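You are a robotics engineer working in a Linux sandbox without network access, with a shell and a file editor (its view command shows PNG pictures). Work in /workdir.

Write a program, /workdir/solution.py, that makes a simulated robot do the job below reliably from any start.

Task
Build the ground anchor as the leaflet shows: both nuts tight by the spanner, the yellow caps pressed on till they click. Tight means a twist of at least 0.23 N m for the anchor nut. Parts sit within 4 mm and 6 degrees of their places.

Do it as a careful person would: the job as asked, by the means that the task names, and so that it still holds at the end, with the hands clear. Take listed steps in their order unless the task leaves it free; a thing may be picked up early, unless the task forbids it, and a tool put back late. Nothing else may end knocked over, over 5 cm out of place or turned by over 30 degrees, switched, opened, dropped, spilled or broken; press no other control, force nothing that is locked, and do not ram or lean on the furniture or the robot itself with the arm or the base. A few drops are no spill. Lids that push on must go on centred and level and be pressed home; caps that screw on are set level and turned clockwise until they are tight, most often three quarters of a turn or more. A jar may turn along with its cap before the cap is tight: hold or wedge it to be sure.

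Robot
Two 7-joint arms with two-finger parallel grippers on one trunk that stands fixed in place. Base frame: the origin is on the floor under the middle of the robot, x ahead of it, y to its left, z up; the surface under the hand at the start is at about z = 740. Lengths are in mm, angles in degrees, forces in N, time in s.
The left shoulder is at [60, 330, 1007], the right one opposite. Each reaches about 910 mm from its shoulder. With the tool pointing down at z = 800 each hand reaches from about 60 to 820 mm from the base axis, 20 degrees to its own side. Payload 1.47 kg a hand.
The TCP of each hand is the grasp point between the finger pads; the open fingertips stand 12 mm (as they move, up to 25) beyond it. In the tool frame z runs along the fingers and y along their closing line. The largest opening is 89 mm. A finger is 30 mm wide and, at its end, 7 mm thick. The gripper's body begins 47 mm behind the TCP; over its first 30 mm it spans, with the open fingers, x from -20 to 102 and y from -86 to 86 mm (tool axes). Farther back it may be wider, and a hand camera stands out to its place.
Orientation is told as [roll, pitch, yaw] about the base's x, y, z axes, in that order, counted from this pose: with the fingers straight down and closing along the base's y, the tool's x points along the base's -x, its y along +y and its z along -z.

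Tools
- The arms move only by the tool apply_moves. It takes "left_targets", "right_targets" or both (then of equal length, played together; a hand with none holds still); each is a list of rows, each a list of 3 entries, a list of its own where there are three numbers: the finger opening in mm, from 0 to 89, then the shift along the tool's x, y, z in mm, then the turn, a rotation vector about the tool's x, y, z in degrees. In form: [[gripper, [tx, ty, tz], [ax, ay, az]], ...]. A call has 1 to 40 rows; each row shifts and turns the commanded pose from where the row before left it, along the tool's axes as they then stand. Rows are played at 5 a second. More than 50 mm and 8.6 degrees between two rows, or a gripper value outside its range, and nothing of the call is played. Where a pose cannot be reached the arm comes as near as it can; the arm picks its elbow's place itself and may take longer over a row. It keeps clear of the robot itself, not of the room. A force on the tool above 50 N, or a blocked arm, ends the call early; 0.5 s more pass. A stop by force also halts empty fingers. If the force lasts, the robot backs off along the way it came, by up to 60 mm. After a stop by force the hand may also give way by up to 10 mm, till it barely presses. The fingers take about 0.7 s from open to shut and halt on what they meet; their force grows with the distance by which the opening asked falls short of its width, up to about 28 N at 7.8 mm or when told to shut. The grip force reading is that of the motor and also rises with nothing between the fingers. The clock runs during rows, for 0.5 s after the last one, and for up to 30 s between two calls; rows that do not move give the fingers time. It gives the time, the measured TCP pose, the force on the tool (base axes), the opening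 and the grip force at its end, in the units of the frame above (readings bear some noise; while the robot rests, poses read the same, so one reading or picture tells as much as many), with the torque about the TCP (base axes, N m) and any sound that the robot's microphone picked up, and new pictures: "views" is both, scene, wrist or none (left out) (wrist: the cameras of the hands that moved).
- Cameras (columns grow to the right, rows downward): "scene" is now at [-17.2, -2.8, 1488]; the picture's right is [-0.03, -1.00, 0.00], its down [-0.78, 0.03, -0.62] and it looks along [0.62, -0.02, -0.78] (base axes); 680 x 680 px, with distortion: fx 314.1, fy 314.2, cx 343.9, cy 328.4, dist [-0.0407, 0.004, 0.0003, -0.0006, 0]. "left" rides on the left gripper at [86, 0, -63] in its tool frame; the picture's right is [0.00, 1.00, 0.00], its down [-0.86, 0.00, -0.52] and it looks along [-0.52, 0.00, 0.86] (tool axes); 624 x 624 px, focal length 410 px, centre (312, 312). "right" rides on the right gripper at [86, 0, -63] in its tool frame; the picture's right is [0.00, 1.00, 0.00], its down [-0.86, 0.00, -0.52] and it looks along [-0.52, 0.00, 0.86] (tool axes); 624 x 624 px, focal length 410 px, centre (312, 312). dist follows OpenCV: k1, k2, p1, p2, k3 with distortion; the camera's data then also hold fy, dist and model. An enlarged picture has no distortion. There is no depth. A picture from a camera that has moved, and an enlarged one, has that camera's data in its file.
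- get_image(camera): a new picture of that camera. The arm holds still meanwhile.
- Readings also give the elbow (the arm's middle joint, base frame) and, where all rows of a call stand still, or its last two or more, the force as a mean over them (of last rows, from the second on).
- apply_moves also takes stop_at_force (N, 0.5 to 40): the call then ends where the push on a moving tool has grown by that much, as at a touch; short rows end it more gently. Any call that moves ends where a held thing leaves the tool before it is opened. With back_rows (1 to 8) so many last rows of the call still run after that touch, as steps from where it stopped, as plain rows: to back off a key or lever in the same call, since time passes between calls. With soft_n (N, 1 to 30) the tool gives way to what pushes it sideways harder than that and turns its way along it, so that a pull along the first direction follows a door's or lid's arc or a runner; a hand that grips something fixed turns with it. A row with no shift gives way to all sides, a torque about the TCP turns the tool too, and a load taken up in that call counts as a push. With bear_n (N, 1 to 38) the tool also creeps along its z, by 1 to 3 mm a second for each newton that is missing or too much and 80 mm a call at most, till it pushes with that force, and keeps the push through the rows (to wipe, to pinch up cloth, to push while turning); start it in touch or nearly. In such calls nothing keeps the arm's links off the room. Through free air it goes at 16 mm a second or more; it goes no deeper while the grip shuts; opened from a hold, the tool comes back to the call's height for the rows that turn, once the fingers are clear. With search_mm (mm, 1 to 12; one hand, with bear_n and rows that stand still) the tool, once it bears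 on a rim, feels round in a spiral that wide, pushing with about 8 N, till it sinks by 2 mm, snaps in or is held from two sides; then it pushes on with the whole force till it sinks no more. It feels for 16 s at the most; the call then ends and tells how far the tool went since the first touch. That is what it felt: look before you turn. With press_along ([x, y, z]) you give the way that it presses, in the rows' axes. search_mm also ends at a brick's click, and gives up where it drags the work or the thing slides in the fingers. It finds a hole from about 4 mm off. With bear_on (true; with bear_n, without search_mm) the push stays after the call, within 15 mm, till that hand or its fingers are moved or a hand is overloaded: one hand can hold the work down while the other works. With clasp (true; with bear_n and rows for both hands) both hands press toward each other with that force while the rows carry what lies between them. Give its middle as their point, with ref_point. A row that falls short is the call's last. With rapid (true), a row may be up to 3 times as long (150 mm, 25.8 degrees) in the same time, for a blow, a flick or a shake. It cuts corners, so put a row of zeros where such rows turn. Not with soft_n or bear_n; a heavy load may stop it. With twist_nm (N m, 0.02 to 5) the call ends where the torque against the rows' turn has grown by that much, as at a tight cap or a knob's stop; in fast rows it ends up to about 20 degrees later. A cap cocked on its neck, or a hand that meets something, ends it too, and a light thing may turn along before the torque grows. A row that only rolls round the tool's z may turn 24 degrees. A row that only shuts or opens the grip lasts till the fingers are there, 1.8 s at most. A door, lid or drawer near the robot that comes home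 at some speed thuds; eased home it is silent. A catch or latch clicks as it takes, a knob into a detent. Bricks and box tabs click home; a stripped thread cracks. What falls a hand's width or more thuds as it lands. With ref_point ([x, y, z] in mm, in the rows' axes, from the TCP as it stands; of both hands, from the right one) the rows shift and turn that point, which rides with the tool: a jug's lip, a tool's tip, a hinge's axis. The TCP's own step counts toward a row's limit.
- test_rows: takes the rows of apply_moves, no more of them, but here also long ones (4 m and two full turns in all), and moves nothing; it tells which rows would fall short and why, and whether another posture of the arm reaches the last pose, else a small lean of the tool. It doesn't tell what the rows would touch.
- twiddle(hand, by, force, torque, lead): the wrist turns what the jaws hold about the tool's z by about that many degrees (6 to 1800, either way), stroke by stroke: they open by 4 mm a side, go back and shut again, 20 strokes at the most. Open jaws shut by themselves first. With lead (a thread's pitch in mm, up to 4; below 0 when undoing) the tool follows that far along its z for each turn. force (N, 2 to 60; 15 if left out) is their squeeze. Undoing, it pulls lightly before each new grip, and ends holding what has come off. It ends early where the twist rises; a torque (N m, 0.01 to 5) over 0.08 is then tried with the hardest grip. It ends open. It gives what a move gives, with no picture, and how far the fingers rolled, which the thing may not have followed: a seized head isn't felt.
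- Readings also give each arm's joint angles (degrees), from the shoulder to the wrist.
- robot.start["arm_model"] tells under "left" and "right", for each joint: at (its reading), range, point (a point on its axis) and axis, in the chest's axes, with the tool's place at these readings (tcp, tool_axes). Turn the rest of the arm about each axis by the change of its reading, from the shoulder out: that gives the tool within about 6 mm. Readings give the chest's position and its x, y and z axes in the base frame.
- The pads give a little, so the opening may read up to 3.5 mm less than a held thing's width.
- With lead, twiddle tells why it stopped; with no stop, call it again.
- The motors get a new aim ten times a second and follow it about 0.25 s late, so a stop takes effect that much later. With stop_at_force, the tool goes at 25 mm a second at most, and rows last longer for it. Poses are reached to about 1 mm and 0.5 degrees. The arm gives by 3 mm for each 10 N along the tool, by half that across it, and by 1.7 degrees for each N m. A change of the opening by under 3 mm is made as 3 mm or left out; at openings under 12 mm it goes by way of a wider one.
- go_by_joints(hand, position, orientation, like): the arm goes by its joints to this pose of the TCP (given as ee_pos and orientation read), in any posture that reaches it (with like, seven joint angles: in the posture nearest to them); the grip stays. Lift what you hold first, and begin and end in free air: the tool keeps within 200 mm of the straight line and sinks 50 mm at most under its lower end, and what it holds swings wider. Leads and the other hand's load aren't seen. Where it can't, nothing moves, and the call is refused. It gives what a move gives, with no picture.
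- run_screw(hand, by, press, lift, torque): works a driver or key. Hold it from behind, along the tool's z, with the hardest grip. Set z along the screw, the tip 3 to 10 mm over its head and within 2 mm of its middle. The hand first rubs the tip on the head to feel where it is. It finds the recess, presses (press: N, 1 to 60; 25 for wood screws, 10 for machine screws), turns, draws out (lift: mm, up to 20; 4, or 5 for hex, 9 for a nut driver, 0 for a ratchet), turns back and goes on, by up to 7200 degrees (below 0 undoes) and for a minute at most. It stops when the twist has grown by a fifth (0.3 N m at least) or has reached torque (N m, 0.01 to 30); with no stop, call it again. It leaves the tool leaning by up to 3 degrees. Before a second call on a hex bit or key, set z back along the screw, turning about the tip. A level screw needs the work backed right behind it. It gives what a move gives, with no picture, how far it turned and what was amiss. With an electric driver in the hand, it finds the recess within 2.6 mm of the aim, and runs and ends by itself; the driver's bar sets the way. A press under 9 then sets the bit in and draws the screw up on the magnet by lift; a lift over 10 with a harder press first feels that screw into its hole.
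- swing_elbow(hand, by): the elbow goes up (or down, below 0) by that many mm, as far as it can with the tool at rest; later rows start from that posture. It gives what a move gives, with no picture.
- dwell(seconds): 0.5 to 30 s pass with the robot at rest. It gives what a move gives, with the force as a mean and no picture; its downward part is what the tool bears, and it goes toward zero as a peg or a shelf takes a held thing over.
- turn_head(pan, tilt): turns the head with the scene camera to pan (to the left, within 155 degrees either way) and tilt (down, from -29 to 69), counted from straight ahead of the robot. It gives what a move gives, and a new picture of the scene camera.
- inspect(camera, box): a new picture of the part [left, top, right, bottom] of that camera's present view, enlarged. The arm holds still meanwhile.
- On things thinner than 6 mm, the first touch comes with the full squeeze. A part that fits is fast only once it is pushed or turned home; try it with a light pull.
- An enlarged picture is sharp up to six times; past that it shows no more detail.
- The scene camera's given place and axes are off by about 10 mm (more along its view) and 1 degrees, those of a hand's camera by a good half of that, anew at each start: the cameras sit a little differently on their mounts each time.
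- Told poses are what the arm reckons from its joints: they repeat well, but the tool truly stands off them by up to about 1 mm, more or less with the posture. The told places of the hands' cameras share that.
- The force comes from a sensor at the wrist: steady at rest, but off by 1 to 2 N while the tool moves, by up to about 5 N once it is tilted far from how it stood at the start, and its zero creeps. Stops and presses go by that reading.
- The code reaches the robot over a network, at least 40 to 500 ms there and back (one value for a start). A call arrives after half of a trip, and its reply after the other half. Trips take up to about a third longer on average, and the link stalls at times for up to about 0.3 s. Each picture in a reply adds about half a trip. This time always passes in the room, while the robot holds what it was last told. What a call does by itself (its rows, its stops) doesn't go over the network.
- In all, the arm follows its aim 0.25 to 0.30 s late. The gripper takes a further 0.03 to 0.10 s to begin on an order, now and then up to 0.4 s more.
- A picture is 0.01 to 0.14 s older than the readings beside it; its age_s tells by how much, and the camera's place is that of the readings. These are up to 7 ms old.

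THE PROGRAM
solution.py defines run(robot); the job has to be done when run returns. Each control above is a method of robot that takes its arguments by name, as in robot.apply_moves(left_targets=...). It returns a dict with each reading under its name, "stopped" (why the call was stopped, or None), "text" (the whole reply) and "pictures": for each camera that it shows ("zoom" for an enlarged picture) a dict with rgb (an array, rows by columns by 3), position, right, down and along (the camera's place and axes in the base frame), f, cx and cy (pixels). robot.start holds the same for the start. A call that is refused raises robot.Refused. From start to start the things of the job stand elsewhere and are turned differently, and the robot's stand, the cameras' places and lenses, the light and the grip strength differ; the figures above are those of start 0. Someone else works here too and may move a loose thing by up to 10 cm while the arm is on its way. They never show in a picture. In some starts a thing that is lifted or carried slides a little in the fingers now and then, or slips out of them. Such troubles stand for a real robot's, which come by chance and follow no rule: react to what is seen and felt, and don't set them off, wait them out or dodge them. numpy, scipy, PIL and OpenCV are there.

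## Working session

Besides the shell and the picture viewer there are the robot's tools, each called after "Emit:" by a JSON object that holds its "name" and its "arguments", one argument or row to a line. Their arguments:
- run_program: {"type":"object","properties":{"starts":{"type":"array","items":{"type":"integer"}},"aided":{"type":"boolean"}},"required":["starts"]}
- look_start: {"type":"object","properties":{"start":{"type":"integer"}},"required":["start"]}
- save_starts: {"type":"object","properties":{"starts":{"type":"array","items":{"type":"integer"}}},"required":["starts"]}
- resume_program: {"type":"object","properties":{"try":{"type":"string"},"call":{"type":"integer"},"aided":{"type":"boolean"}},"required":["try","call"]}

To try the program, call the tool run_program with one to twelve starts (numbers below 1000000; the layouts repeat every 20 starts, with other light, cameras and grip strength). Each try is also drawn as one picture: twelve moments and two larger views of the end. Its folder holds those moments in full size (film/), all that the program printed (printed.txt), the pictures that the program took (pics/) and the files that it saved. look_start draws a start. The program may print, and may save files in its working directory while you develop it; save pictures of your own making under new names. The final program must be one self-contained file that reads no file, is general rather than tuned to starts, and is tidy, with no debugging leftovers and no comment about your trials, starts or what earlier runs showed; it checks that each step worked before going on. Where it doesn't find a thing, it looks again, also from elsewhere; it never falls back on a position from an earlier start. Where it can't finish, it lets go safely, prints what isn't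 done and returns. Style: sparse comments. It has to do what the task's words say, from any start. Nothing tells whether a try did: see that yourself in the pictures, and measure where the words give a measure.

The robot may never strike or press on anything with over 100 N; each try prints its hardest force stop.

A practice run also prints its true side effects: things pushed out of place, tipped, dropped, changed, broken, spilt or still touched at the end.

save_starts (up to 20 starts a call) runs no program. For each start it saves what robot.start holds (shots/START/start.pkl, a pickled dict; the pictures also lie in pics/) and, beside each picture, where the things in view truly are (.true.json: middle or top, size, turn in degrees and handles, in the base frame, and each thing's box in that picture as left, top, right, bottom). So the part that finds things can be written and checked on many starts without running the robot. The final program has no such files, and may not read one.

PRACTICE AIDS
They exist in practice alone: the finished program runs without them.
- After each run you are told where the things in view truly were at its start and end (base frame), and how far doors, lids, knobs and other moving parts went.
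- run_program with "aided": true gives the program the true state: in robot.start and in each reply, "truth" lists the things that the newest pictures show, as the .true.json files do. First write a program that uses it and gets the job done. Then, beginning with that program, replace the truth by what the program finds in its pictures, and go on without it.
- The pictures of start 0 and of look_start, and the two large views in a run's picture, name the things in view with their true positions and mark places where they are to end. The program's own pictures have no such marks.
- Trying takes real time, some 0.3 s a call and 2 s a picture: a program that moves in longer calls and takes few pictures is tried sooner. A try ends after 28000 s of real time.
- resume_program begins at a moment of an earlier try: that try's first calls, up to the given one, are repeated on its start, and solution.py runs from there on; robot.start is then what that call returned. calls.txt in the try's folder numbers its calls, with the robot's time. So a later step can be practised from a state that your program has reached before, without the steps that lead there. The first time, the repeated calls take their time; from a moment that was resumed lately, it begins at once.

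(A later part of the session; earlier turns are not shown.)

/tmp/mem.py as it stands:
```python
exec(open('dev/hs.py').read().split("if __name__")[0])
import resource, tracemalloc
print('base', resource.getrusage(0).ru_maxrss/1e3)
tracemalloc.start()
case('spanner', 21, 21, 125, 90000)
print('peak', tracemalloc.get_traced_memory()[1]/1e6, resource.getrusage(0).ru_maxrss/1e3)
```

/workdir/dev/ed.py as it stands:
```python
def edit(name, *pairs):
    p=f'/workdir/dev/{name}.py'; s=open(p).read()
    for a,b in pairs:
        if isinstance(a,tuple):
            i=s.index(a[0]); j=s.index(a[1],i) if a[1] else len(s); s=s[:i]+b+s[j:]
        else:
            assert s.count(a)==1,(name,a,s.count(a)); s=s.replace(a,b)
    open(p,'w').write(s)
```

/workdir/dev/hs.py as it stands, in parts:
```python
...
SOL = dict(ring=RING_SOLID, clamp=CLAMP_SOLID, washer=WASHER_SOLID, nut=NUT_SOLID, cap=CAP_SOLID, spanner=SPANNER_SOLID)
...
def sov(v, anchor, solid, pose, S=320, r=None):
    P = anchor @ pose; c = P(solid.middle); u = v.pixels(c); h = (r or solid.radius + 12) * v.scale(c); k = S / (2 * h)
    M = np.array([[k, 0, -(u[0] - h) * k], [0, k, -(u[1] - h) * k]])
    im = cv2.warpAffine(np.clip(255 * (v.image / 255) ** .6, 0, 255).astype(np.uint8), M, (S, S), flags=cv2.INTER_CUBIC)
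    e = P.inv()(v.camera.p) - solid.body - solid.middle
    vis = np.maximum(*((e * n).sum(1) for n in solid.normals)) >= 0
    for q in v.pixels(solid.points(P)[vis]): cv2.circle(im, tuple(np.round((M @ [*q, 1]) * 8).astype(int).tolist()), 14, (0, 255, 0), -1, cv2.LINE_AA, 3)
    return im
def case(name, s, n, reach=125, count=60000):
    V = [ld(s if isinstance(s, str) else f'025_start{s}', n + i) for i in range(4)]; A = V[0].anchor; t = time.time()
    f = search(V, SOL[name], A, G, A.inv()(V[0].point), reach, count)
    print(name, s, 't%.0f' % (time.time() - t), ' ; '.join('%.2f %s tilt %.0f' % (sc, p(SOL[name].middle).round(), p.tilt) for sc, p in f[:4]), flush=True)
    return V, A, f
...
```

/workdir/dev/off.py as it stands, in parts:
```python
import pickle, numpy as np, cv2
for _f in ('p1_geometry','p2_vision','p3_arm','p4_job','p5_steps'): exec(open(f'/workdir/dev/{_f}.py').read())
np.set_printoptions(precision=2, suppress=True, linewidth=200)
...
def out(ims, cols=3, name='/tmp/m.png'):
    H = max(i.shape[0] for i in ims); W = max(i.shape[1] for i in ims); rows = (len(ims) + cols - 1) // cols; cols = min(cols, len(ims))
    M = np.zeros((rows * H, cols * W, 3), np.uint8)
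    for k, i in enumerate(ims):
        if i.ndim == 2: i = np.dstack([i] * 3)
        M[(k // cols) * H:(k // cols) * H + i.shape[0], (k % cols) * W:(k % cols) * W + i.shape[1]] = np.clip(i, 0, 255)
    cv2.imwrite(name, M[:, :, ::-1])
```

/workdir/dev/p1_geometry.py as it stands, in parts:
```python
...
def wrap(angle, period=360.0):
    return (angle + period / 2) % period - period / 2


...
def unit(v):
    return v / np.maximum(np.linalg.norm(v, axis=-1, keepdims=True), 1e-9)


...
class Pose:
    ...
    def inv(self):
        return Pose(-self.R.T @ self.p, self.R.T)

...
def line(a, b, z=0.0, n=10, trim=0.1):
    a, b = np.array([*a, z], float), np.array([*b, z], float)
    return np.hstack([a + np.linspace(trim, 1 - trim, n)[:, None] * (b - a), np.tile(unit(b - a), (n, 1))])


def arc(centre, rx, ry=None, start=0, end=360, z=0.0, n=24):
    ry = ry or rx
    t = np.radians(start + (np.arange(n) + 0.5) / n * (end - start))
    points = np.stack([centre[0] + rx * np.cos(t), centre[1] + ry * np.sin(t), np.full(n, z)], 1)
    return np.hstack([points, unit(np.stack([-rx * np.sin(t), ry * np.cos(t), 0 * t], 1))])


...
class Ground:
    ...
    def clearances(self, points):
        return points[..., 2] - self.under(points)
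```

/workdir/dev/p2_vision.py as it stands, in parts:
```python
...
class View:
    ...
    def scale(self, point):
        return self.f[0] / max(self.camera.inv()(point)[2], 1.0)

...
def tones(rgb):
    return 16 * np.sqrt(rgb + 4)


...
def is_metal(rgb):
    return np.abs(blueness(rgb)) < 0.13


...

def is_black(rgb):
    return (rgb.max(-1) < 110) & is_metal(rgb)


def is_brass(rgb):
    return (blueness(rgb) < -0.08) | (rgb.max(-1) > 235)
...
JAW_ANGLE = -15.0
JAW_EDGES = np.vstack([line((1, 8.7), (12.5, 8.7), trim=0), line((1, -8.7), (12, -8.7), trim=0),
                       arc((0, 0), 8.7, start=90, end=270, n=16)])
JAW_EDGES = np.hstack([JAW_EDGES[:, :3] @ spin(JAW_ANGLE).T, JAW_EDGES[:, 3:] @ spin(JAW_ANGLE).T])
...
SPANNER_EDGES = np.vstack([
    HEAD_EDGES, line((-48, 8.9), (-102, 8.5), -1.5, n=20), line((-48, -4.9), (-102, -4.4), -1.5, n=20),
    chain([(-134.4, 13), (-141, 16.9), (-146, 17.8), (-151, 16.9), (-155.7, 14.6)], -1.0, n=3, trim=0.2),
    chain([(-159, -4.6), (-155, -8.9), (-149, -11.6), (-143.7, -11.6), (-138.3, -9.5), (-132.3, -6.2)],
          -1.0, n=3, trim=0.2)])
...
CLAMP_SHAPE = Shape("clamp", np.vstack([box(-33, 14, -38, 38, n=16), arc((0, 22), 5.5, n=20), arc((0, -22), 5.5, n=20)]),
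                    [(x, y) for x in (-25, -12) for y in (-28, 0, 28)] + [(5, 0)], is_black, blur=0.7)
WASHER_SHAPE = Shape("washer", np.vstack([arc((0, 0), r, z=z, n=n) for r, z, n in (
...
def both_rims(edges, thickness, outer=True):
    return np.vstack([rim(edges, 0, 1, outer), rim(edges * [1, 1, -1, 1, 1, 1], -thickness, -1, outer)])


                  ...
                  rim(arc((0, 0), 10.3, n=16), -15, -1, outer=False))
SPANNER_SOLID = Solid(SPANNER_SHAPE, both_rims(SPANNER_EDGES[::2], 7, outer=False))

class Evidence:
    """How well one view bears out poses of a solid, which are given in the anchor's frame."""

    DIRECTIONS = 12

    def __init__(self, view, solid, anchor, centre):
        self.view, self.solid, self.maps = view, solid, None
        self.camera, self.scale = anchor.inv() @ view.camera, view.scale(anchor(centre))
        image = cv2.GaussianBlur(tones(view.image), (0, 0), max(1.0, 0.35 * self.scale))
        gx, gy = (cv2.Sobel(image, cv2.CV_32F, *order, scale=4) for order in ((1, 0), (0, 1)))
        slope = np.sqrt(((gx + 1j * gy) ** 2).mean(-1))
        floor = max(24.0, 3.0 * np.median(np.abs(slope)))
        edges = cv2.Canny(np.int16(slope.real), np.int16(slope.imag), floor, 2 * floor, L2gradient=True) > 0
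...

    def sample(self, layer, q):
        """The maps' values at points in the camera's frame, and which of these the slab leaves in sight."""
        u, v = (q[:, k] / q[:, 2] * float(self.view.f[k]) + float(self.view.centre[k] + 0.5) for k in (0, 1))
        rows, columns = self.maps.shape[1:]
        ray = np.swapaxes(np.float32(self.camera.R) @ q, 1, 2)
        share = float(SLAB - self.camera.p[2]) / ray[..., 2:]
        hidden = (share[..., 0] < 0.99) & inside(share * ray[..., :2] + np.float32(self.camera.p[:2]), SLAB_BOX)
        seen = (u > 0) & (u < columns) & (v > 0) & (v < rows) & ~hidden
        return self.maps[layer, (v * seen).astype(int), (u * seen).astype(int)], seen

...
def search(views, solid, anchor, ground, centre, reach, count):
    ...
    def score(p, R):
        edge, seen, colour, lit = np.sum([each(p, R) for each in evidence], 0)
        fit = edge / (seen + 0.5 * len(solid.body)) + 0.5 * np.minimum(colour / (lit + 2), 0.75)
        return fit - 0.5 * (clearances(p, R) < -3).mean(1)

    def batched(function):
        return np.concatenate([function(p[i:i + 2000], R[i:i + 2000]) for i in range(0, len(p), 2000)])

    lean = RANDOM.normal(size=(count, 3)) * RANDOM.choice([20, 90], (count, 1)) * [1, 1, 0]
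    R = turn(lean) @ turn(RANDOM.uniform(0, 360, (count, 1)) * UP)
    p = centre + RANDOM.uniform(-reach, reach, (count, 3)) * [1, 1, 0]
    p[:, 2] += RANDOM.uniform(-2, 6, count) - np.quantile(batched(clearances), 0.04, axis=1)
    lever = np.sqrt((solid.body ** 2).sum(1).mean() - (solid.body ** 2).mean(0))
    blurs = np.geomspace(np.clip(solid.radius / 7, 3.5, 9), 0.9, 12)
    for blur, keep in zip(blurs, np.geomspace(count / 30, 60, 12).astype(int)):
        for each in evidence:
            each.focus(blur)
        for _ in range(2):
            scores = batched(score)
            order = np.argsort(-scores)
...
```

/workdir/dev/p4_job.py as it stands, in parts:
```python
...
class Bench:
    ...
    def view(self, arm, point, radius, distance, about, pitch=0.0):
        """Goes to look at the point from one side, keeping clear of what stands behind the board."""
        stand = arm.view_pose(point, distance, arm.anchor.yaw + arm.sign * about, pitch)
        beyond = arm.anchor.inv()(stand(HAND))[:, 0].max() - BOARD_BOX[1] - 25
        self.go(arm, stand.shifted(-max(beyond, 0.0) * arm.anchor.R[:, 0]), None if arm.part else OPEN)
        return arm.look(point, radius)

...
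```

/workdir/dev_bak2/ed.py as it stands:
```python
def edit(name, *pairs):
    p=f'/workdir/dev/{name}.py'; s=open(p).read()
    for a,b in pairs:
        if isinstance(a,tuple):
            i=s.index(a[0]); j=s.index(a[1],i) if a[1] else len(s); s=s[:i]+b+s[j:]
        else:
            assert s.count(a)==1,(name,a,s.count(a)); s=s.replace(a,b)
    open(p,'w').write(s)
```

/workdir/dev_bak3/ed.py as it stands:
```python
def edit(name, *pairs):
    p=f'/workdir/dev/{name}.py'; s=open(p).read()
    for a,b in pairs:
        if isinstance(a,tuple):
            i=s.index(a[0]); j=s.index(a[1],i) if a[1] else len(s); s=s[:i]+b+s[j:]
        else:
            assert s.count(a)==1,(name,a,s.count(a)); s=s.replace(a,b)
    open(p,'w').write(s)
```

View /tmp/m.png

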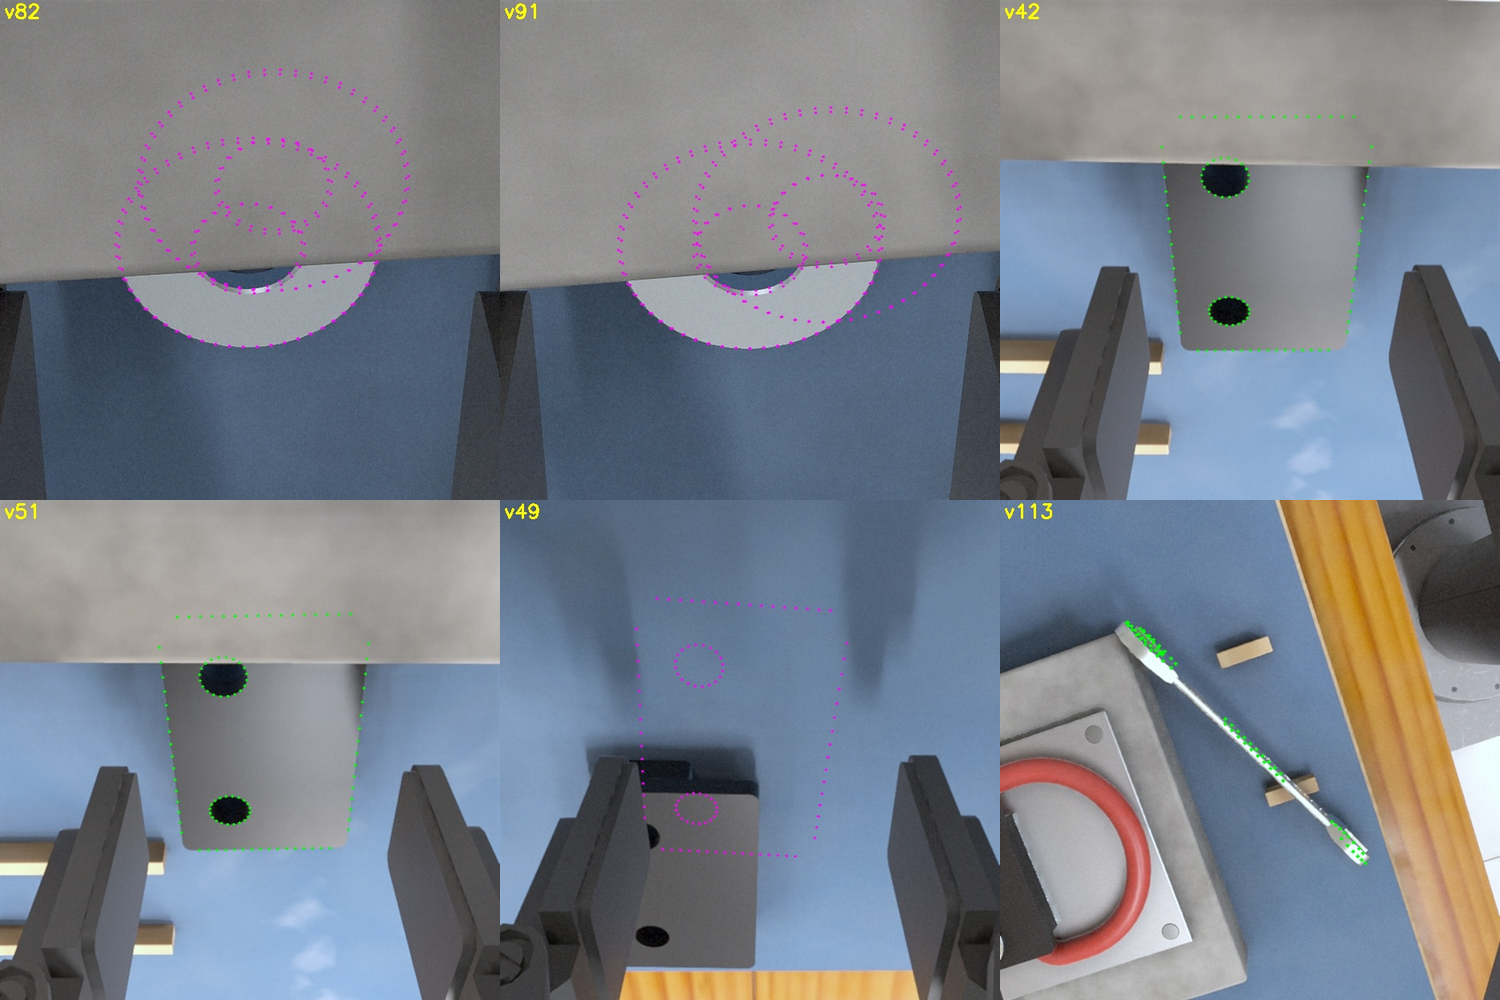

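```bash
cd /workdir; for f in runs/0*/log.txt; do awk -v f=$f '/^STEP/{s=$2" "$3" "$4" "$5} /left the tool/{print f, s, $1, $2, $3, $4, $5, $6, $7}' $f; done | sed 's/runs.//; s/.log.txt//' | cut -c1-110; grep -c . /dev/null; grep -h "SLID" runs/02[3-6]*/log.txt | awk '{print ($2>3)?"big":($2>1.5)?"mid":"small"}' | sort | uniq -c
```

```text
018_start20 6.1 the left nut #218 t803.2 l apply p[413.2 57.9 1038.6]
018_start27 6.0 the left nut #196 t630.4 l apply p[281.8 -13.6 798.9]
018_start31 1.0 the clamp put #48 t111.4 l apply p[478.0 205.0 881.1]
018_start31 4.4 the left nut #305 t625.8 r apply p[509.6 -96.0 861.4]
023_start20 8.0 the spanner put #238 t677.3 l apply p[324.5 48.0 881.1]
024_start21 10.0 the clamp put #51 t102.2 l apply p[463.1 99.9 880.5]
026_start20 6.1 the left nut #290 t888.1 l apply p[366.9 162.0 881.3]
026_start20 7.0 the right nut #353 t1012.8 l apply p[372.7 25.5 845.1]
026_start21 6.1 the left nut #228 t728.8 l apply p[404.8 201.9 880.6]
026_start32 6.0 the left nut #182 t600.6 l apply p[403.4 1.6 881.4]
026_start32 6.1 the left nut #269 t874.1 l apply p[449.0 151.7 881.5]
0
      4 big
     36 mid
     73 small
```

```bash
cd /workdir; for f in runs/02[3-6]*/log.txt; do awk -v f=$f '/^    v[0-9]+ .* tool /{n=$2} /SLID/{if ($2>1.3) print f, n, $0}' $f; done | sed 's/runs.//; s/.log.txt//; s/  SLID//' | cut -c1-100 | sort -k2,2 -s; grep -B8 "left the tool" runs/023_start20/log.txt runs/018_start27/log.txt runs/024_start21/log.txt -h | sed -E 's/ E\[[^]]*\] J\[[^]]*\]//; s/ T\[[^]]*\]//' | cut -c1-150
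```

```text
023_start21 cap  1.56 [0.57 0.07 -17.48 | 0.0 0.1 y150.0]
026_start20 cap  1.44 [0.50 0.05 -18.16 | -0.1 -0.0 y135.1]
026_start29 cap  6.58 [5.85 1.37 -15.20 | -2.4 4.0 y164.9]
026_start29 cap  7.49 [6.99 -0.27 -14.06 | 0.1 -1.6 y-150.1]
026_start29 cap  1.97 [-1.42 -0.14 -16.80 | -0.3 -1.5 y-164.9]
026_start29 cap  7.44 [7.06 -0.34 -14.59 | 1.3 -2.4 y-150.1]
023_start20 nut  1.50 [-0.06 0.17 -20.40 | -0.2 0.3 y119.9]
026_start20 nut  1.91 [-1.20 -0.02 -20.39 | -0.1 0.4 y120.1]
026_start32 nut  1.77 [-1.10 -0.09 -20.94 | 0.2 0.1 y120.0]
023_start20 ring  5.05 [10.27 -59.05 -25.78 | 5.1 -2.0 y-51.6]
023_start21 ring  2.33 [-14.45 54.48 -22.54 | -0.3 -0.7 y148.0]
023_start22 ring  2.02 [-14.38 -54.81 -22.08 | -0.9 -0.2 y-147.3]
023_start28 ring  2.61 [-2.47 61.83 -23.75 | -0.6 -2.2 y99.5]
023_start30 ring  1.85 [-6.98 -60.57 -21.15 | -0.8 0.5 y-117.4]
023_start33 ring  1.70 [-7.30 -60.27 -22.15 | 0.1 -0.1 y-118.6]
023_start34 ring  1.36 [9.78 -59.59 -20.79 | -1.2 -0.8 y-52.0]
023_start35 ring  1.49 [0.97 62.80 -21.74 | -0.2 -1.0 y88.8]
023_start36 ring  1.93 [0.66 -62.53 -21.89 | 0.3 -1.2 y-89.2]
023_start37 ring  1.81 [-14.52 -54.68 -22.41 | -1.0 -0.6 y-148.4]
023_start38 ring  1.76 [0.35 -62.60 -20.54 | -1.2 -1.2 y-89.4]
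023_start39 ring  1.61 [0.28 -62.70 -21.45 | 0.2 -0.3 y-89.6]
024_start21 ring  2.17 [-14.43 54.52 -22.25 | -0.3 -0.2 y147.8]
024_start22 ring  1.60 [-14.30 -55.10 -22.56 | -1.0 -0.6 y-147.5]
024_start28 ring  1.86 [-2.44 61.85 -21.24 | -0.1 -0.2 y99.1]
024_start34 ring  2.92 [10.21 -59.38 -20.49 | -2.5 -1.5 y-50.7]
024_start35 ring  1.97 [-7.19 60.44 -22.14 | -0.5 -0.7 y118.5]
024_start36 ring  1.70 [0.59 -62.52 -22.11 | -0.2 -1.0 y-89.8]
024_start37 ring  1.92 [-14.62 -54.88 -21.24 | -0.9 -0.2 y-148.4]
025_start20 ring  2.71 [10.40 -59.31 -21.84 | 0.2 -1.7 y-50.9]
025_start25 ring  1.60 [1.13 -62.84 -21.40 | 0.2 -0.6 y-88.9]
025_start26 ring  2.26 [-12.26 -57.68 -23.10 | -0.1 -1.7 y-137.7]
025_start28 ring  1.69 [-2.61 61.84 -22.34 | -0.6 -0.7 y99.3]
025_start35 ring  1.72 [0.73 62.91 -22.42 | 0.2 -1.3 y89.6]
025_start36 ring  1.56 [0.83 -62.60 -21.66 | -0.6 -1.5 y-89.2]
026_start21 ring  2.84 [-14.61 54.42 -22.89 | -0.5 -1.3 y148.2]
026_start22 ring  1.89 [-14.60 -55.00 -21.87 | -1.2 -0.2 y-148.1]
026_start24 ring  1.43 [0.63 -62.91 -21.78 | -0.8 -1.5 y-89.4]
026_start25 ring  1.82 [1.04 -62.96 -21.86 | 0.2 -0.9 y-88.7]
026_start26 ring  1.84 [7.88 -60.75 -22.55 | 0.1 -1.0 y-61.2]
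026_start28 ring  2.75 [-2.69 61.92 -20.09 | 3.4 -1.7 y100.1]
026_start29 ring  2.71 [-14.45 -54.65 -22.52 | -0.6 -1.0 y-147.3]
026_start32 ring  1.90 [10.23 -59.22 -21.32 | -0.0 -0.1 y-51.8]
026_start35 ring  2.20 [-6.93 60.78 -21.71 | -0.6 -0.3 y117.5]
026_start36 ring  2.14 [0.59 -62.48 -20.98 | -0.8 -1.2 y-90.0]
026_start39 ring  1.35 [0.28 -62.56 -21.00 | -0.1 -0.4 y-89.3]
026_start20 spanner  1.91 [-72.11 1.66 -20.30 | 0.4 0.8 y-179.6]
  #231 t668.2 l apply p[371.0 50.5 841.2] o[-0.2 -0.5 -179.9] F[-0.3 -1.4 -1.7] w14.4/27.2
  #232 t669.5 l apply p[371.1 54.0 841.1] o[-0.1 -0.5 177.4] F[-0.2 -1.9 -1.0] w14.4/27.2
  #233 t670.7 l apply p[371.2 53.6 841.1] o[-0.1 -0.5 177.9] F[-0.1 1.2 -2.1] w14.4/26.5
  #234 t672.0 l apply p[370.5 52.5 841.3] o[-0.1 -0.5 178.9] F[-0.2 0.6 -2.1] w14.4/27.4
    v72 spanner [440.85 49.24 823.92 | -0.0 -0.1 y-1.0] sup 0.76 col True tool [-70.54 1.85 -16.80 | 0.2 0.6 y-179.8]
  #236 t674.5 l apply p[355.4 56.0 841.5] o[-0.1 -0.4 178.8] F[0.0 0.6 -1.5] w14.4/26.8
  #237 t675.6 l apply p[355.2 56.1 857.3] o[-0.1 -0.5 178.9] F[-0.1 0.7 -2.2] w14.4/26.9
STEP 8.0 the spanner put back call 237 t 675.6 real 870 cpu 19
  #238 t677.3 l apply p[324.5 48.0 881.1] o[-0.4 -0.2 141.8] F[0.4 0.3 -0.6] w3.8/0.1 stopped in row 7 (left hand): the held thing left the tool
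--
    v69 spanner [279.86 -83.31 767.85 | 0.0 -0.1 y-90.1] sup 0.99 col True
  #190 t623.8 l apply p[282.6 -13.6 810.6] o[0.0 0.1 89.8] F[-0.2 -0.4 -0.8] w23.7/0.1 stops so far: 1, the hardest at 92 N
    v70 spanner [280.05 -82.99 766.81 | -0.1 -0.0 y-89.4] sup 0.76 col True tool [-69.34 2.27 -43.89 | -0.0 0.0 y-179.2]
    v70 spanner [279.98 -83.14 767.10 | 0.1 -0.4 y-90.0] sup 0.98 col True tool [-69.49 2.34 -43.59 | -0.4 -0.1 y-179.8]
  #192 t625.1 l apply p[281.6 -12.5 797.3] o[-0.4 0.1 89.9] F[-0.4 -0.4 -0.6] w23.7/0.1 stops so far: 1, the hardest at 92 N
  #193 t626.7 l apply p[281.9 -13.3 784.3] o[-0.4 0.1 89.9] F[0.2 -0.4 -0.8] w23.7/0.1 stops so far: 1, the hardest at 92 N
  #194 t628.8 l apply p[281.7 -13.4 784.2] o[-0.4 0.1 89.8] F[-0.9 0.2 0.7] w14.4/27.7 stops so far: 1, the hardest at 92 N
  #195 t629.8 l apply p[281.5 -13.5 798.1] o[-0.5 0.1 89.8] F[-0.4 -0.5 -0.7] w5.7/1.4 stops so far: 1, the hardest at 92 N
  #196 t630.4 l apply p[281.8 -13.6 798.9] o[-0.4 0.1 89.9] F[-0.2 -0.3 -0.9] w3.6/0.0 stops so far: 1, the hardest at 92 N stopped in row 1 (left han
--
  #43 t84.5 l apply p[459.9 233.4 994.2] o[0.0 22.0 90.2] F[0.5 0.0 -0.5] w88.7/0.0
    v16 clamp [368.97 191.90 764.00 | 0.0 -0.1 y144.6] sup 0.97 col True
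  #45 t92.3 l apply p[376.3 186.8 806.4] o[0.1 -0.1 -125.3] F[-0.7 0.1 -0.3] w54.8/0.0
    v17 clamp [368.62 191.51 764.01 | -0.1 0.2 y144.6] sup 0.98 col True tool [0.53 -9.06 -42.38 | -0.2 -0.1 y-90.2]
  #47 t93.5 l apply p[375.3 186.1 794.0] o[-0.1 -0.2 -125.3] F[-0.1 0.0 0.0] w54.8/0.1
  #48 t95.1 l apply p[376.8 186.2 780.9] o[-0.1 -0.2 -125.3] F[-0.3 -0.1 0.3] w54.8/0.1
  #49 t96.8 l apply p[376.7 186.1 780.9] o[-0.1 -0.1 -125.3] F[-0.5 -0.8 0.3] w46.7/26.3
  #50 t97.8 l apply p[376.8 185.6 794.7] o[-0.1 -0.2 -125.3] F[0.0 0.2 -3.3] w46.7/26.0
  #51 t102.2 l apply p[463.1 99.9 880.5] o[0.0 -0.2 118.5] F[-0.3 0.0 -0.4] w36.8/0.0 stopped in row 19 (left hand): the held thing left the tool
```

```bash
cd /workdir; grep -E '^(the |freeing)' runs/026_start29/log.txt | sort | uniq -c; grep -B3 -m3 "cut short" runs/026_start29/log.txt | cut -c1-330; grep -E "fell short|could not|as near" runs/02[3-6]*/log.txt | wc -l; grep -h "stopped" runs/02[3-6]*/log.txt | grep -v ": touch" | sed -E 's/.*stopped/stopped/; s/[0-9.]+/N/g' | cut -c1-150 | sort | uniq -c | sort -rn | head; grep -A22 -m1 "MAKESHIFT cap" runs/026_start29/log.txt | sed -E 's/ T\[[^]]*\]//' | cut -c1-200
```

```text
      1 the left cap pressed on: a move was cut short
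      1 the left cap pressed on: the cap is not seen in the fingers
      1 the left washer put on: a move was cut short
      2 the right cap pressed on: a move was cut short
      1 the right cap pressed on: apply_moves was refused: row 6 steps farther than a row can; nothing moved
      3 the right cap pressed on: the cap is not seen in the fingers
  #91 t185.7 r apply p[481.0 -144.3 795.9] o[0.0 0.4 -104.9] F[-0.3 0.1 -0.4] T[-0.01 -0.04 0.0] w24.8/22.8 E[170 -274 1278] J[30 14 -6 131 3 35 -54]
  #92 t189.2 r apply p[432.5 43.5 863.6] o[-0.1 0.0 179.9] F[-0.2 0.2 0.1] T[-0.02 -0.04 0.01] w36.8/0.0 E[157 -231 1270] J[46 18 -1 112 1 50 45]
! dropped washer [21. 23. 70.]
the left washer put on: a move was cut short
--
  #308 t889.3 r apply p[354.6 -131.6 796.5] o[0.0 0.0 -120.0] F[-0.3 0.0 0.0] T[-0.01 -0.05 -0.03] w25.6/23.8 E[95 -307 1302] J[34 -2 0 152 0 30 -26]
  #309 t892.0 r apply p[446.2 24.7 881.5] o[-0.3 -0.2 -89.9] F[-0.4 0.2 0.3] T[-0.03 -0.09 -0.02] w38.0/0.0 E[160 -246 1275] J[38 16 5 112 -2 53 -46]
! dropped cap [34.  4. 88.]
the left cap pressed on: a move was cut short
--
! MAKESHIFT cap [-53.98 -234.57 -40.36 | -0.1 -0.7 y-114.7] w 26.0 tool [-62.54 -245.88 -11.89 | 28.8 -21.5 y55.6] pitch 70 call 1266
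  #1267 t3687.3 r apply p[385.5 -179.6 1019.4] o[0.0 22.0 -89.8] F[-1.1 1.0 1.1] T[-0.21 -0.22 -0.04] w88.8/0.0 E[-29 -360 1290] J[17 -28 -4 138 22 66 -85]
  #1269 t3696.2 r apply p[326.7 -255.6 870.1] o[-1.6 -35.9 56.2] F[-0.9 1.2 1.4] T[-0.26 -0.12 -0.11] w35.6/0.1 E[-134 -517 1133] J[34 -68 -68 181 -49 35 146] right hand out of reach, approached as far as the arm can: row 30 (row 30: the arm would meet the robot's body; short by 12.0 mm and 0.0 degrees)
the right cap pressed on: a move was cut short
0
     48 stopped: the twist at the wrist rose to the torque asked for
      7 stopped in row N (left hand): the held thing left the tool
      1 stopped in row N (right hand): the force on the tool passed its limit at N N (the readings are from after the stop) (hand on the other arm)
      1 stopped in row N (left hand): the force on the tool passed its limit at N N (the readings are from after the stop) (hand on the other arm)
! MAKESHIFT cap [20.85 -138.22 -40.45 | 0.2 -0.1 y-142.1] w 26.0 tool [33.74 -139.36 -11.90 | 3.0 35.5 y177.4] pitch 70 call 334
  #335 t966.7 r apply p[384.4 -180.7 1019.4] o[0.0 22.1 -89.9] F[-0.5 0.0 0.1] w88.8/0.0 E[-32 -352 1289] J[13 -29 -1 138 23 67 -86]
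  #337 t971.7 r apply p[483.6 -122.0 834.7] o[-1.5 -35.8 178.0] F[-0.6 0.3 0.3] w36.0/0.0 E[265 -266 1214] J[16 36 3 90 12 88 18]
  #338 t975.8 r apply p[446.1 -118.7 781.9] o[-1.5 -35.8 178.0] F[-0.6 0.3 0.2] w36.0/0.1 E[259 -263 1218] J[18 35 4 102 13 77 17]
  #339 t977.5 r apply p[446.1 -118.8 781.9] o[-1.5 -35.8 178.0] F[-0.7 0.2 0.2] w26.0/27.5 E[259 -263 1218] J[18 35 4 102 13 77 17]
  #340 t985.5 r apply p[445.7 -119.0 801.8] o[-1.5 -35.8 178.0] F[-0.7 0.1 0.0] w25.6/28.2 E[252 -266 1225] J[17 33 4 101 13 79 18]
  #341 t988.7 r apply p[445.5 -119.0 891.2] o[-1.5 -35.9 178.0] F[-0.6 0.1 -0.3] w25.6/28.1 E[223 -276 1250] J[17 25 4 97 13 90 20]
  #342 t993.2 r apply p[322.1 -165.9 913.2] o[0.6 70.2 -89.6] F[-0.8 0.3 0.1] w25.6/28.1 E[32 -342 1303] J[1 -15 -13 162 68 76 -147]
  #343 t994.9 r apply p[322.0 -165.8 802.8] o[0.4 69.9 -89.6] F[-0.9 0.3 0.1] w25.6/27.7 E[177 -336 1281] J[2 13 -12 157 78 74 -170]
  #344 t997.9 r apply p[322.7 -165.2 774.9] o[0.3 69.9 -89.6] F[-0.9 0.1 0.2] w25.6/27.9 E[210 -335 1264] J[2 20 -10 154 80 74 -175] stopped in row 12 (right hand): touch
  #345 t999.7 r apply p[322.9 -165.4 774.8] o[0.2 69.9 -89.7] F[-0.8 0.2 0.2] w39.6/0.0 E[211 -335 1264] J[2 20 -10 154 80 74 -175]
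  #346 t1001.2 r apply p[322.2 -193.5 785.1] o[0.3 69.9 -89.7] F[-0.7 0.0 0.2] w39.6/0.1 E[201 -345 1269] J[-1 18 -14 154 74 76 -174]
  #347 t1008.1 r apply p[322.3 -163.8 869.6] o[0.1 0.0 95.9] F[-0.8 0.3 0.1] w88.4/0.0 E[-70 -227 1254] J[-23 -39 56 154 38 57 86]
  #349 t1012.9 r apply p[341.0 -130.3 869.8] o[-0.2 0.2 -144.5] F[-0.7 0.1 0.3] w88.4/0.0 E[1 -295 1297] J[-2 -20 38 150 17 47 -13]
  #351 t1017.7 r apply p[302.1 -131.0 869.3] o[0.0 0.0 -24.3] F[-1.0 0.0 0.2] w88.4/0.0 E[-12 -341 1296] J[22 -24 18 156 10 47 -124]
  #353 t1021.3 r apply p[326.0 -154.9 913.1] o[0.2 21.9 -84.2] F[-0.9 0.2 0.0] w88.4/0.1 E[-48 -346 1284] J[13 -32 8 158 33 53 -96]
! HUNT v107 [-90, -162, -37] 28 0.82 [-90, -140, -33] t177
! MAKESHIFT cap [-90.37 -139.20 -40.34 | 3.5 -0.2 y48.1] w 26.0 tool [-96.50 -131.51 -11.70 | -24.9 -18.1 y-57.1] pitch 70 call 354
  #355 t1034.4 r apply p[385.3 -179.9 1019.5] o[0.1 22.0 -89.8] F[-0.6 0.2 0.3] w88.4/0.1 E[-33 -339 1290] J[8 -28 4 138 25 68 -88]
  #357 t1038.2 r apply p[296.4 -83.8 837.9] o[1.9 -30.8 -57.6] F[-0.4 0.1 0.2] w35.6/0.1 E[65 -282 1301] J[-5 -4 67 144 -30 56 -41]
  #358 t1042.3 r apply p[315.4 -111.5 782.2] o[1.8 -30.8 -57.6] F[-0.3 0.0 0.1] w35.6/0.0 E[151 -294 1288] J[-6 12 62 146 -52 54 -26]
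  #359 t1044.0 r apply p[315.3 -111.5 782.3] o[1.8 -30.8 -57.6] F[-0.3 0.2 0.1] w26.0/27.5 E[151 -294 1288] J[-6 12 62 146 -52 54 -26]
  #360 t1045.7 r apply p[315.2 -111.4 802.3] o[1.9 -30.8 -57.6] F[-0.8 0.6 0.1] w26.0/28.1 E[114 -291 1297] J[-10 5 65 147 -44 52 -33]
```

```bash
cd /workdir; cat > /tmp/e.py <<'E'
exec(open('/workdir/dev/ed.py').read())
edit('p1_geometry',
 ("return np.hstack([points, unit(np.stack([-rx * np.sin(t), ry * np.cos(t), 0 * t], 1))])",
  "return np.hstack([points, unit((end - start) * np.stack([-rx * np.sin(t), ry * np.cos(t), 0 * t], 1))])"))
edit('p2_vision',
 ('''def is_black(rgb):
    return (rgb.max(-1) < 110) & is_metal(rgb)


''', ''),
 ("is_black, blur=0.7", "is_metal, blur=0.7"),
 ('''line((1, -8.7), (12, -8.7), trim=0),
                       arc((0, 0), 8.7, start=90, end=270, n=16)])''', '''line((12, -8.7), (1, -8.7), trim=0),
                       arc((0, 0), 8.7, start=270, end=90, n=16)])'''),
 ("line((-48, -4.9), (-102, -4.4), -1.5, n=20)", "line((-102, -4.4), (-48, -4.9), -1.5, n=20)"),
 ("both_rims(SPANNER_EDGES[::2], 7, outer=False)", "both_rims(SPANNER_EDGES[::2], 7)"),
 (("    DIRECTIONS = 12\n", "    def sample(self"), '''    DIRECTIONS, GRAIN, FULL = 12, 0.125, 127

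    def __init__(self, view, solid, anchor, centre):
        self.view, self.solid = view, solid
        self.camera, self.scale = anchor.inv() @ view.camera, view.scale(anchor(centre))
        image = cv2.GaussianBlur(tones(view.image), (0, 0), max(1.0, 0.35 * self.scale))
        gx, gy = (cv2.Sobel(image, cv2.CV_32F, *order, scale=4) for order in ((1, 0), (0, 1)))
        slope = np.sqrt(((gx + 1j * gy) ** 2).mean(-1))
        floor = max(24.0, 3.0 * np.median(np.abs(slope)))
        edges = cv2.Canny(np.int16(slope.real), np.int16(slope.imag), floor, 2 * floor, L2gradient=True) > 0
        self.gaps = []
        for angle in np.arange(self.DIRECTIONS) * 180 / self.DIRECTIONS:
            alike = edges & (np.abs(wrap(np.angle(slope, deg=True) + 90 - angle, 180)) < 15)
            gap = cv2.distanceTransform(np.uint8(~alike), cv2.DIST_L2, 5) / self.scale
            self.gaps.append(np.uint8(np.minimum(gap / self.GRAIN + 0.5, 255)))
        self.colour = np.uint8(self.FULL * solid.colour(cv2.GaussianBlur(view.image, (0, 0), 1.0)))
        self.maps = np.zeros((self.DIRECTIONS + 1, *edges.shape), np.int8)

    def focus(self, blur):
        size = int(5 * blur * self.scale) | 1
        nearness = np.uint8(self.FULL * np.exp(-(np.arange(256) * self.GRAIN / blur) ** 2))
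        for layer, gap in enumerate(self.gaps):
            near = cv2.LUT(gap, nearness)
            self.maps[layer] = near - np.float32(0.7) * cv2.blur(near, (size, size))
        self.maps[-1] = cv2.GaussianBlur(self.colour, (0, 0), 0.5 * blur * self.scale)

'''),
 ("return self.maps[layer, (v * seen).astype(int), (u * seen).astype(int)], seen", "return self.maps[layer, (v * seen).astype(int), (u * seen).astype(int)] / np.float32(self.FULL), seen"),
 ('''        return fit - 0.5 * (clearances(p, R) < -3).mean(1)
''', '''        gaps = clearances(p, R)
        return fit - 0.5 * (gaps < -3).mean(1) - 0.003 * np.maximum(gaps.mean(1) - 22, 0)
'''),
 ("np.quantile(batched(clearances), 0.04, axis=1)", "batched(lambda p, R: np.quantile(clearances(p, R), 0.04, axis=1))"),
 ("p[i:i + 2000], R[i:i + 2000]) for i in range(0, len(p), 2000)", "p[i:i + 1000], R[i:i + 1000]) for i in range(0, len(p), 1000)"),
)
E
python3 /tmp/e.py; python3 /tmp/mem.py; cat > /tmp/t3.py <<'E'
exec(open('dev/hs.py').read().split("if __name__")[0])
k=sys.argv[1]
if k=='a':
    V,A,f=case('spanner','026_start25',102,125,90000); ims=[sov(V[i],A,SOL['spanner'],f[0][1],400) for i in range(4)]
    V,A,f=case('spanner','026_start25',110,28,45000); ims+=[sov(V[i],A,SOL['spanner'],f[0][1],400) for i in range(4)]
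    out(ims,4)
    for r,n in (('20',84),('20',99),('20',119),('21',78),('22',97),('28',102),('32',64),('32',89),('32',115),('32',147),('32',163),('39',102)): case('spanner','026_start'+r,n,125,90000)
else:
    for r,n in (('22',22),('24',22),('24',39),('28',22),('35',24),('35',50),('36',22),('36',43),('39',22)): case('clamp','026_start'+r,n,125,90000)
    for r,n in (('24',74),('35',85),('36',87)): case('washer','026_start'+r,n,125,90000)
    case('cap','026_start21',112,125,90000); case('ring','026_start20',17,125,90000)
E
python3 /tmp/t3.py a > /tmp/a.txt & python3 /tmp/t3.py b; wait; cat /tmp/a.txt
```

```text
base 101.976
spanner 21 t8 0.76 [-100.  -14.  -14.] tilt 22
peak 101.864717 225.74
clamp 026_start22 t6 0.84 [ -6. 137. -35.] tilt 0 ; 0.57 [66. 22. 15.] tilt 75 ; 0.56 [ 19. -42.  23.] tilt 36 ; 0.55 [-2. 80. 12.] tilt 69
clamp 026_start24 t6 0.78 [ 23. -59.  19.] tilt 33 ; 0.55 [  6. -89.  19.] tilt 93 ; 0.53 [ 66. -16.  17.] tilt 78 ; 0.52 [14. 39. 27.] tilt 60
clamp 026_start24 t6 0.82 [-67. 204. -35.] tilt 1 ; 0.56 [-0. 79. 22.] tilt 38 ; 0.53 [30. 79. 13.] tilt 141 ; 0.53 [-36.  78.  15.] tilt 39
clamp 026_start28 t6 0.83 [-29. 126. -16.] tilt 32 ; 0.59 [-126.  -10.  -19.] tilt 66 ; 0.56 [10. 80. 16.] tilt 71 ; 0.56 [ 61. -10.  18.] tilt 79
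clamp 026_start35 t5 0.77 [ -9. -61.  14.] tilt 22 ; 0.53 [-51.  19.  23.] tilt 60 ; 0.52 [-52. -25.  21.] tilt 121 ; 0.52 [66.  9. 15.] tilt 76
clamp 026_start35 t6 0.83 [-36. 265. -35.] tilt 0 ; 0.56 [-8. 91. 15.] tilt 97 ; 0.54 [-37.  74.  10.] tilt 6
clamp 026_start36 t6 0.80 [-16. 134. -35.] tilt 2 ; 0.57 [20. 49. 23.] tilt 76 ; 0.56 [ 25. -42.  21.] tilt 35 ; 0.56 [-9. 65. 16.] tilt 76
clamp 026_start36 t6 0.83 [-15. 134. -36.] tilt 1 ; 0.62 [-63.  33.  18.] tilt 77 ; 0.60 [-124.  -13.  -17.] tilt 113 ; 0.58 [60. 24. 17.] tilt 113
clamp 026_start39 t6 0.82 [ 8.  4. 25.] tilt 31 ; 0.59 [148.  96. -24.] tilt 112 ; 0.55 [67. 17. 16.] tilt 77 ; 0.53 [ 67. -43.  14.] tilt 78
washer 026_start24 t4 0.85 [  39. -118.  -41.] tilt 1 ; 0.68 [34. 21. 20.] tilt 1 ; 0.61 [ 25. -41.  10.] tilt 85 ; 0.61 [ 35. -41.  10.] tilt 85
washer 026_start35 t5 0.85 [  46. -144.  -40.] tilt 1 ; 0.66 [-70.  56.   4.] tilt 110 ; 0.62 [-74.  55.  -6.] tilt 111 ; 0.61 [-53.  29.  11.] tilt 72
washer 026_start36 t5 0.84 [  72. -148.  -36.] tilt 22
cap 026_start21 t5 0.84 [ -46. -162.  -35.] tilt 1 ; 0.82 [ -29. -126.  -35.] tilt 2 ; 0.53 [ -29. -124.  -23.] tilt 53
ring 026_start20 t6 0.85 [ 40. 150. -32.] tilt 174
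spanner 026_start25 t8 0.65 [-117.  -19.  -21.] tilt 88 ; 0.52 [-233.   55.  -32.] tilt 51 ; 0.51 [21. 83.  8.] tilt 123 ; 0.49 [-229. -111.  -22.] tilt 54
spanner 026_start25 t6 0.67 [-117.  -19.  -20.] tilt 89
spanner 026_start20 t8 0.76 [-92. -14. -11.] tilt 24
spanner 026_start20 t8 0.71 [-34. 122. -40.] tilt 0 ; 0.55 [32. 58.  7.] tilt 102 ; 0.52 [-60. -45.   1.] tilt 87 ; 0.51 [ 54. -19.  12.] tilt 115
spanner 026_start20 t8 0.73 [-39. -52.  10.] tilt 18 ; 0.53 [ 35. -64.   5.] tilt 81 ; 0.50 [52.  6. 14.] tilt 142
spanner 026_start21 t8 0.76 [-60. 201. -38.] tilt 0 ; 0.49 [24. 60.  6.] tilt 93 ; 0.48 [-43.  64.   3.] tilt 74
spanner 026_start22 t8 0.77 [-100.  -21.  -14.] tilt 22 ; 0.57 [-231.   79.  -34.] tilt 130
spanner 026_start28 t8 0.76 [-105.  -47.  -14.] tilt 161
spanner 026_start32 t9 0.73 [-117.  -24.  -31.] tilt 6 ; 0.51 [ 22. -59.  14.] tilt 89 ; 0.50 [-219.  107.  -28.] tilt 49 ; 0.49 [-54. -63.   5.] tilt 89
spanner 026_start32 t8 0.73 [-56. 154. -39.] tilt 180 ; 0.54 [37. 64.  7.] tilt 93 ; 0.52 [-60. -11.  13.] tilt 86 ; 0.50 [-47.  64.  11.] tilt 93
spanner 026_start32 t8 0.54 [-216.  133.  -36.] tilt 132 ; 0.50 [-98. 138. -36.] tilt 172 ; 0.50 [ 15.  96. -13.] tilt 122 ; 0.49 [-35. -64.   5.] tilt 98
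spanner 026_start32 t9 0.60 [190. -45. -36.] tilt 102 ; 0.58 [ 170. -134.  -40.] tilt 130 ; 0.55 [-22.  89.  -1.] tilt 126
spanner 026_start32 t8 0.73 [-95. 160. -39.] tilt 177 ; 0.54 [-217.   68.  -34.] tilt 73 ; 0.52 [-218.  293.  -36.] tilt 107 ; 0.50 [-250.  207.  -25.] tilt 42
spanner 026_start39 t8 0.76 [-105.  -20.  -16.] tilt 21
```

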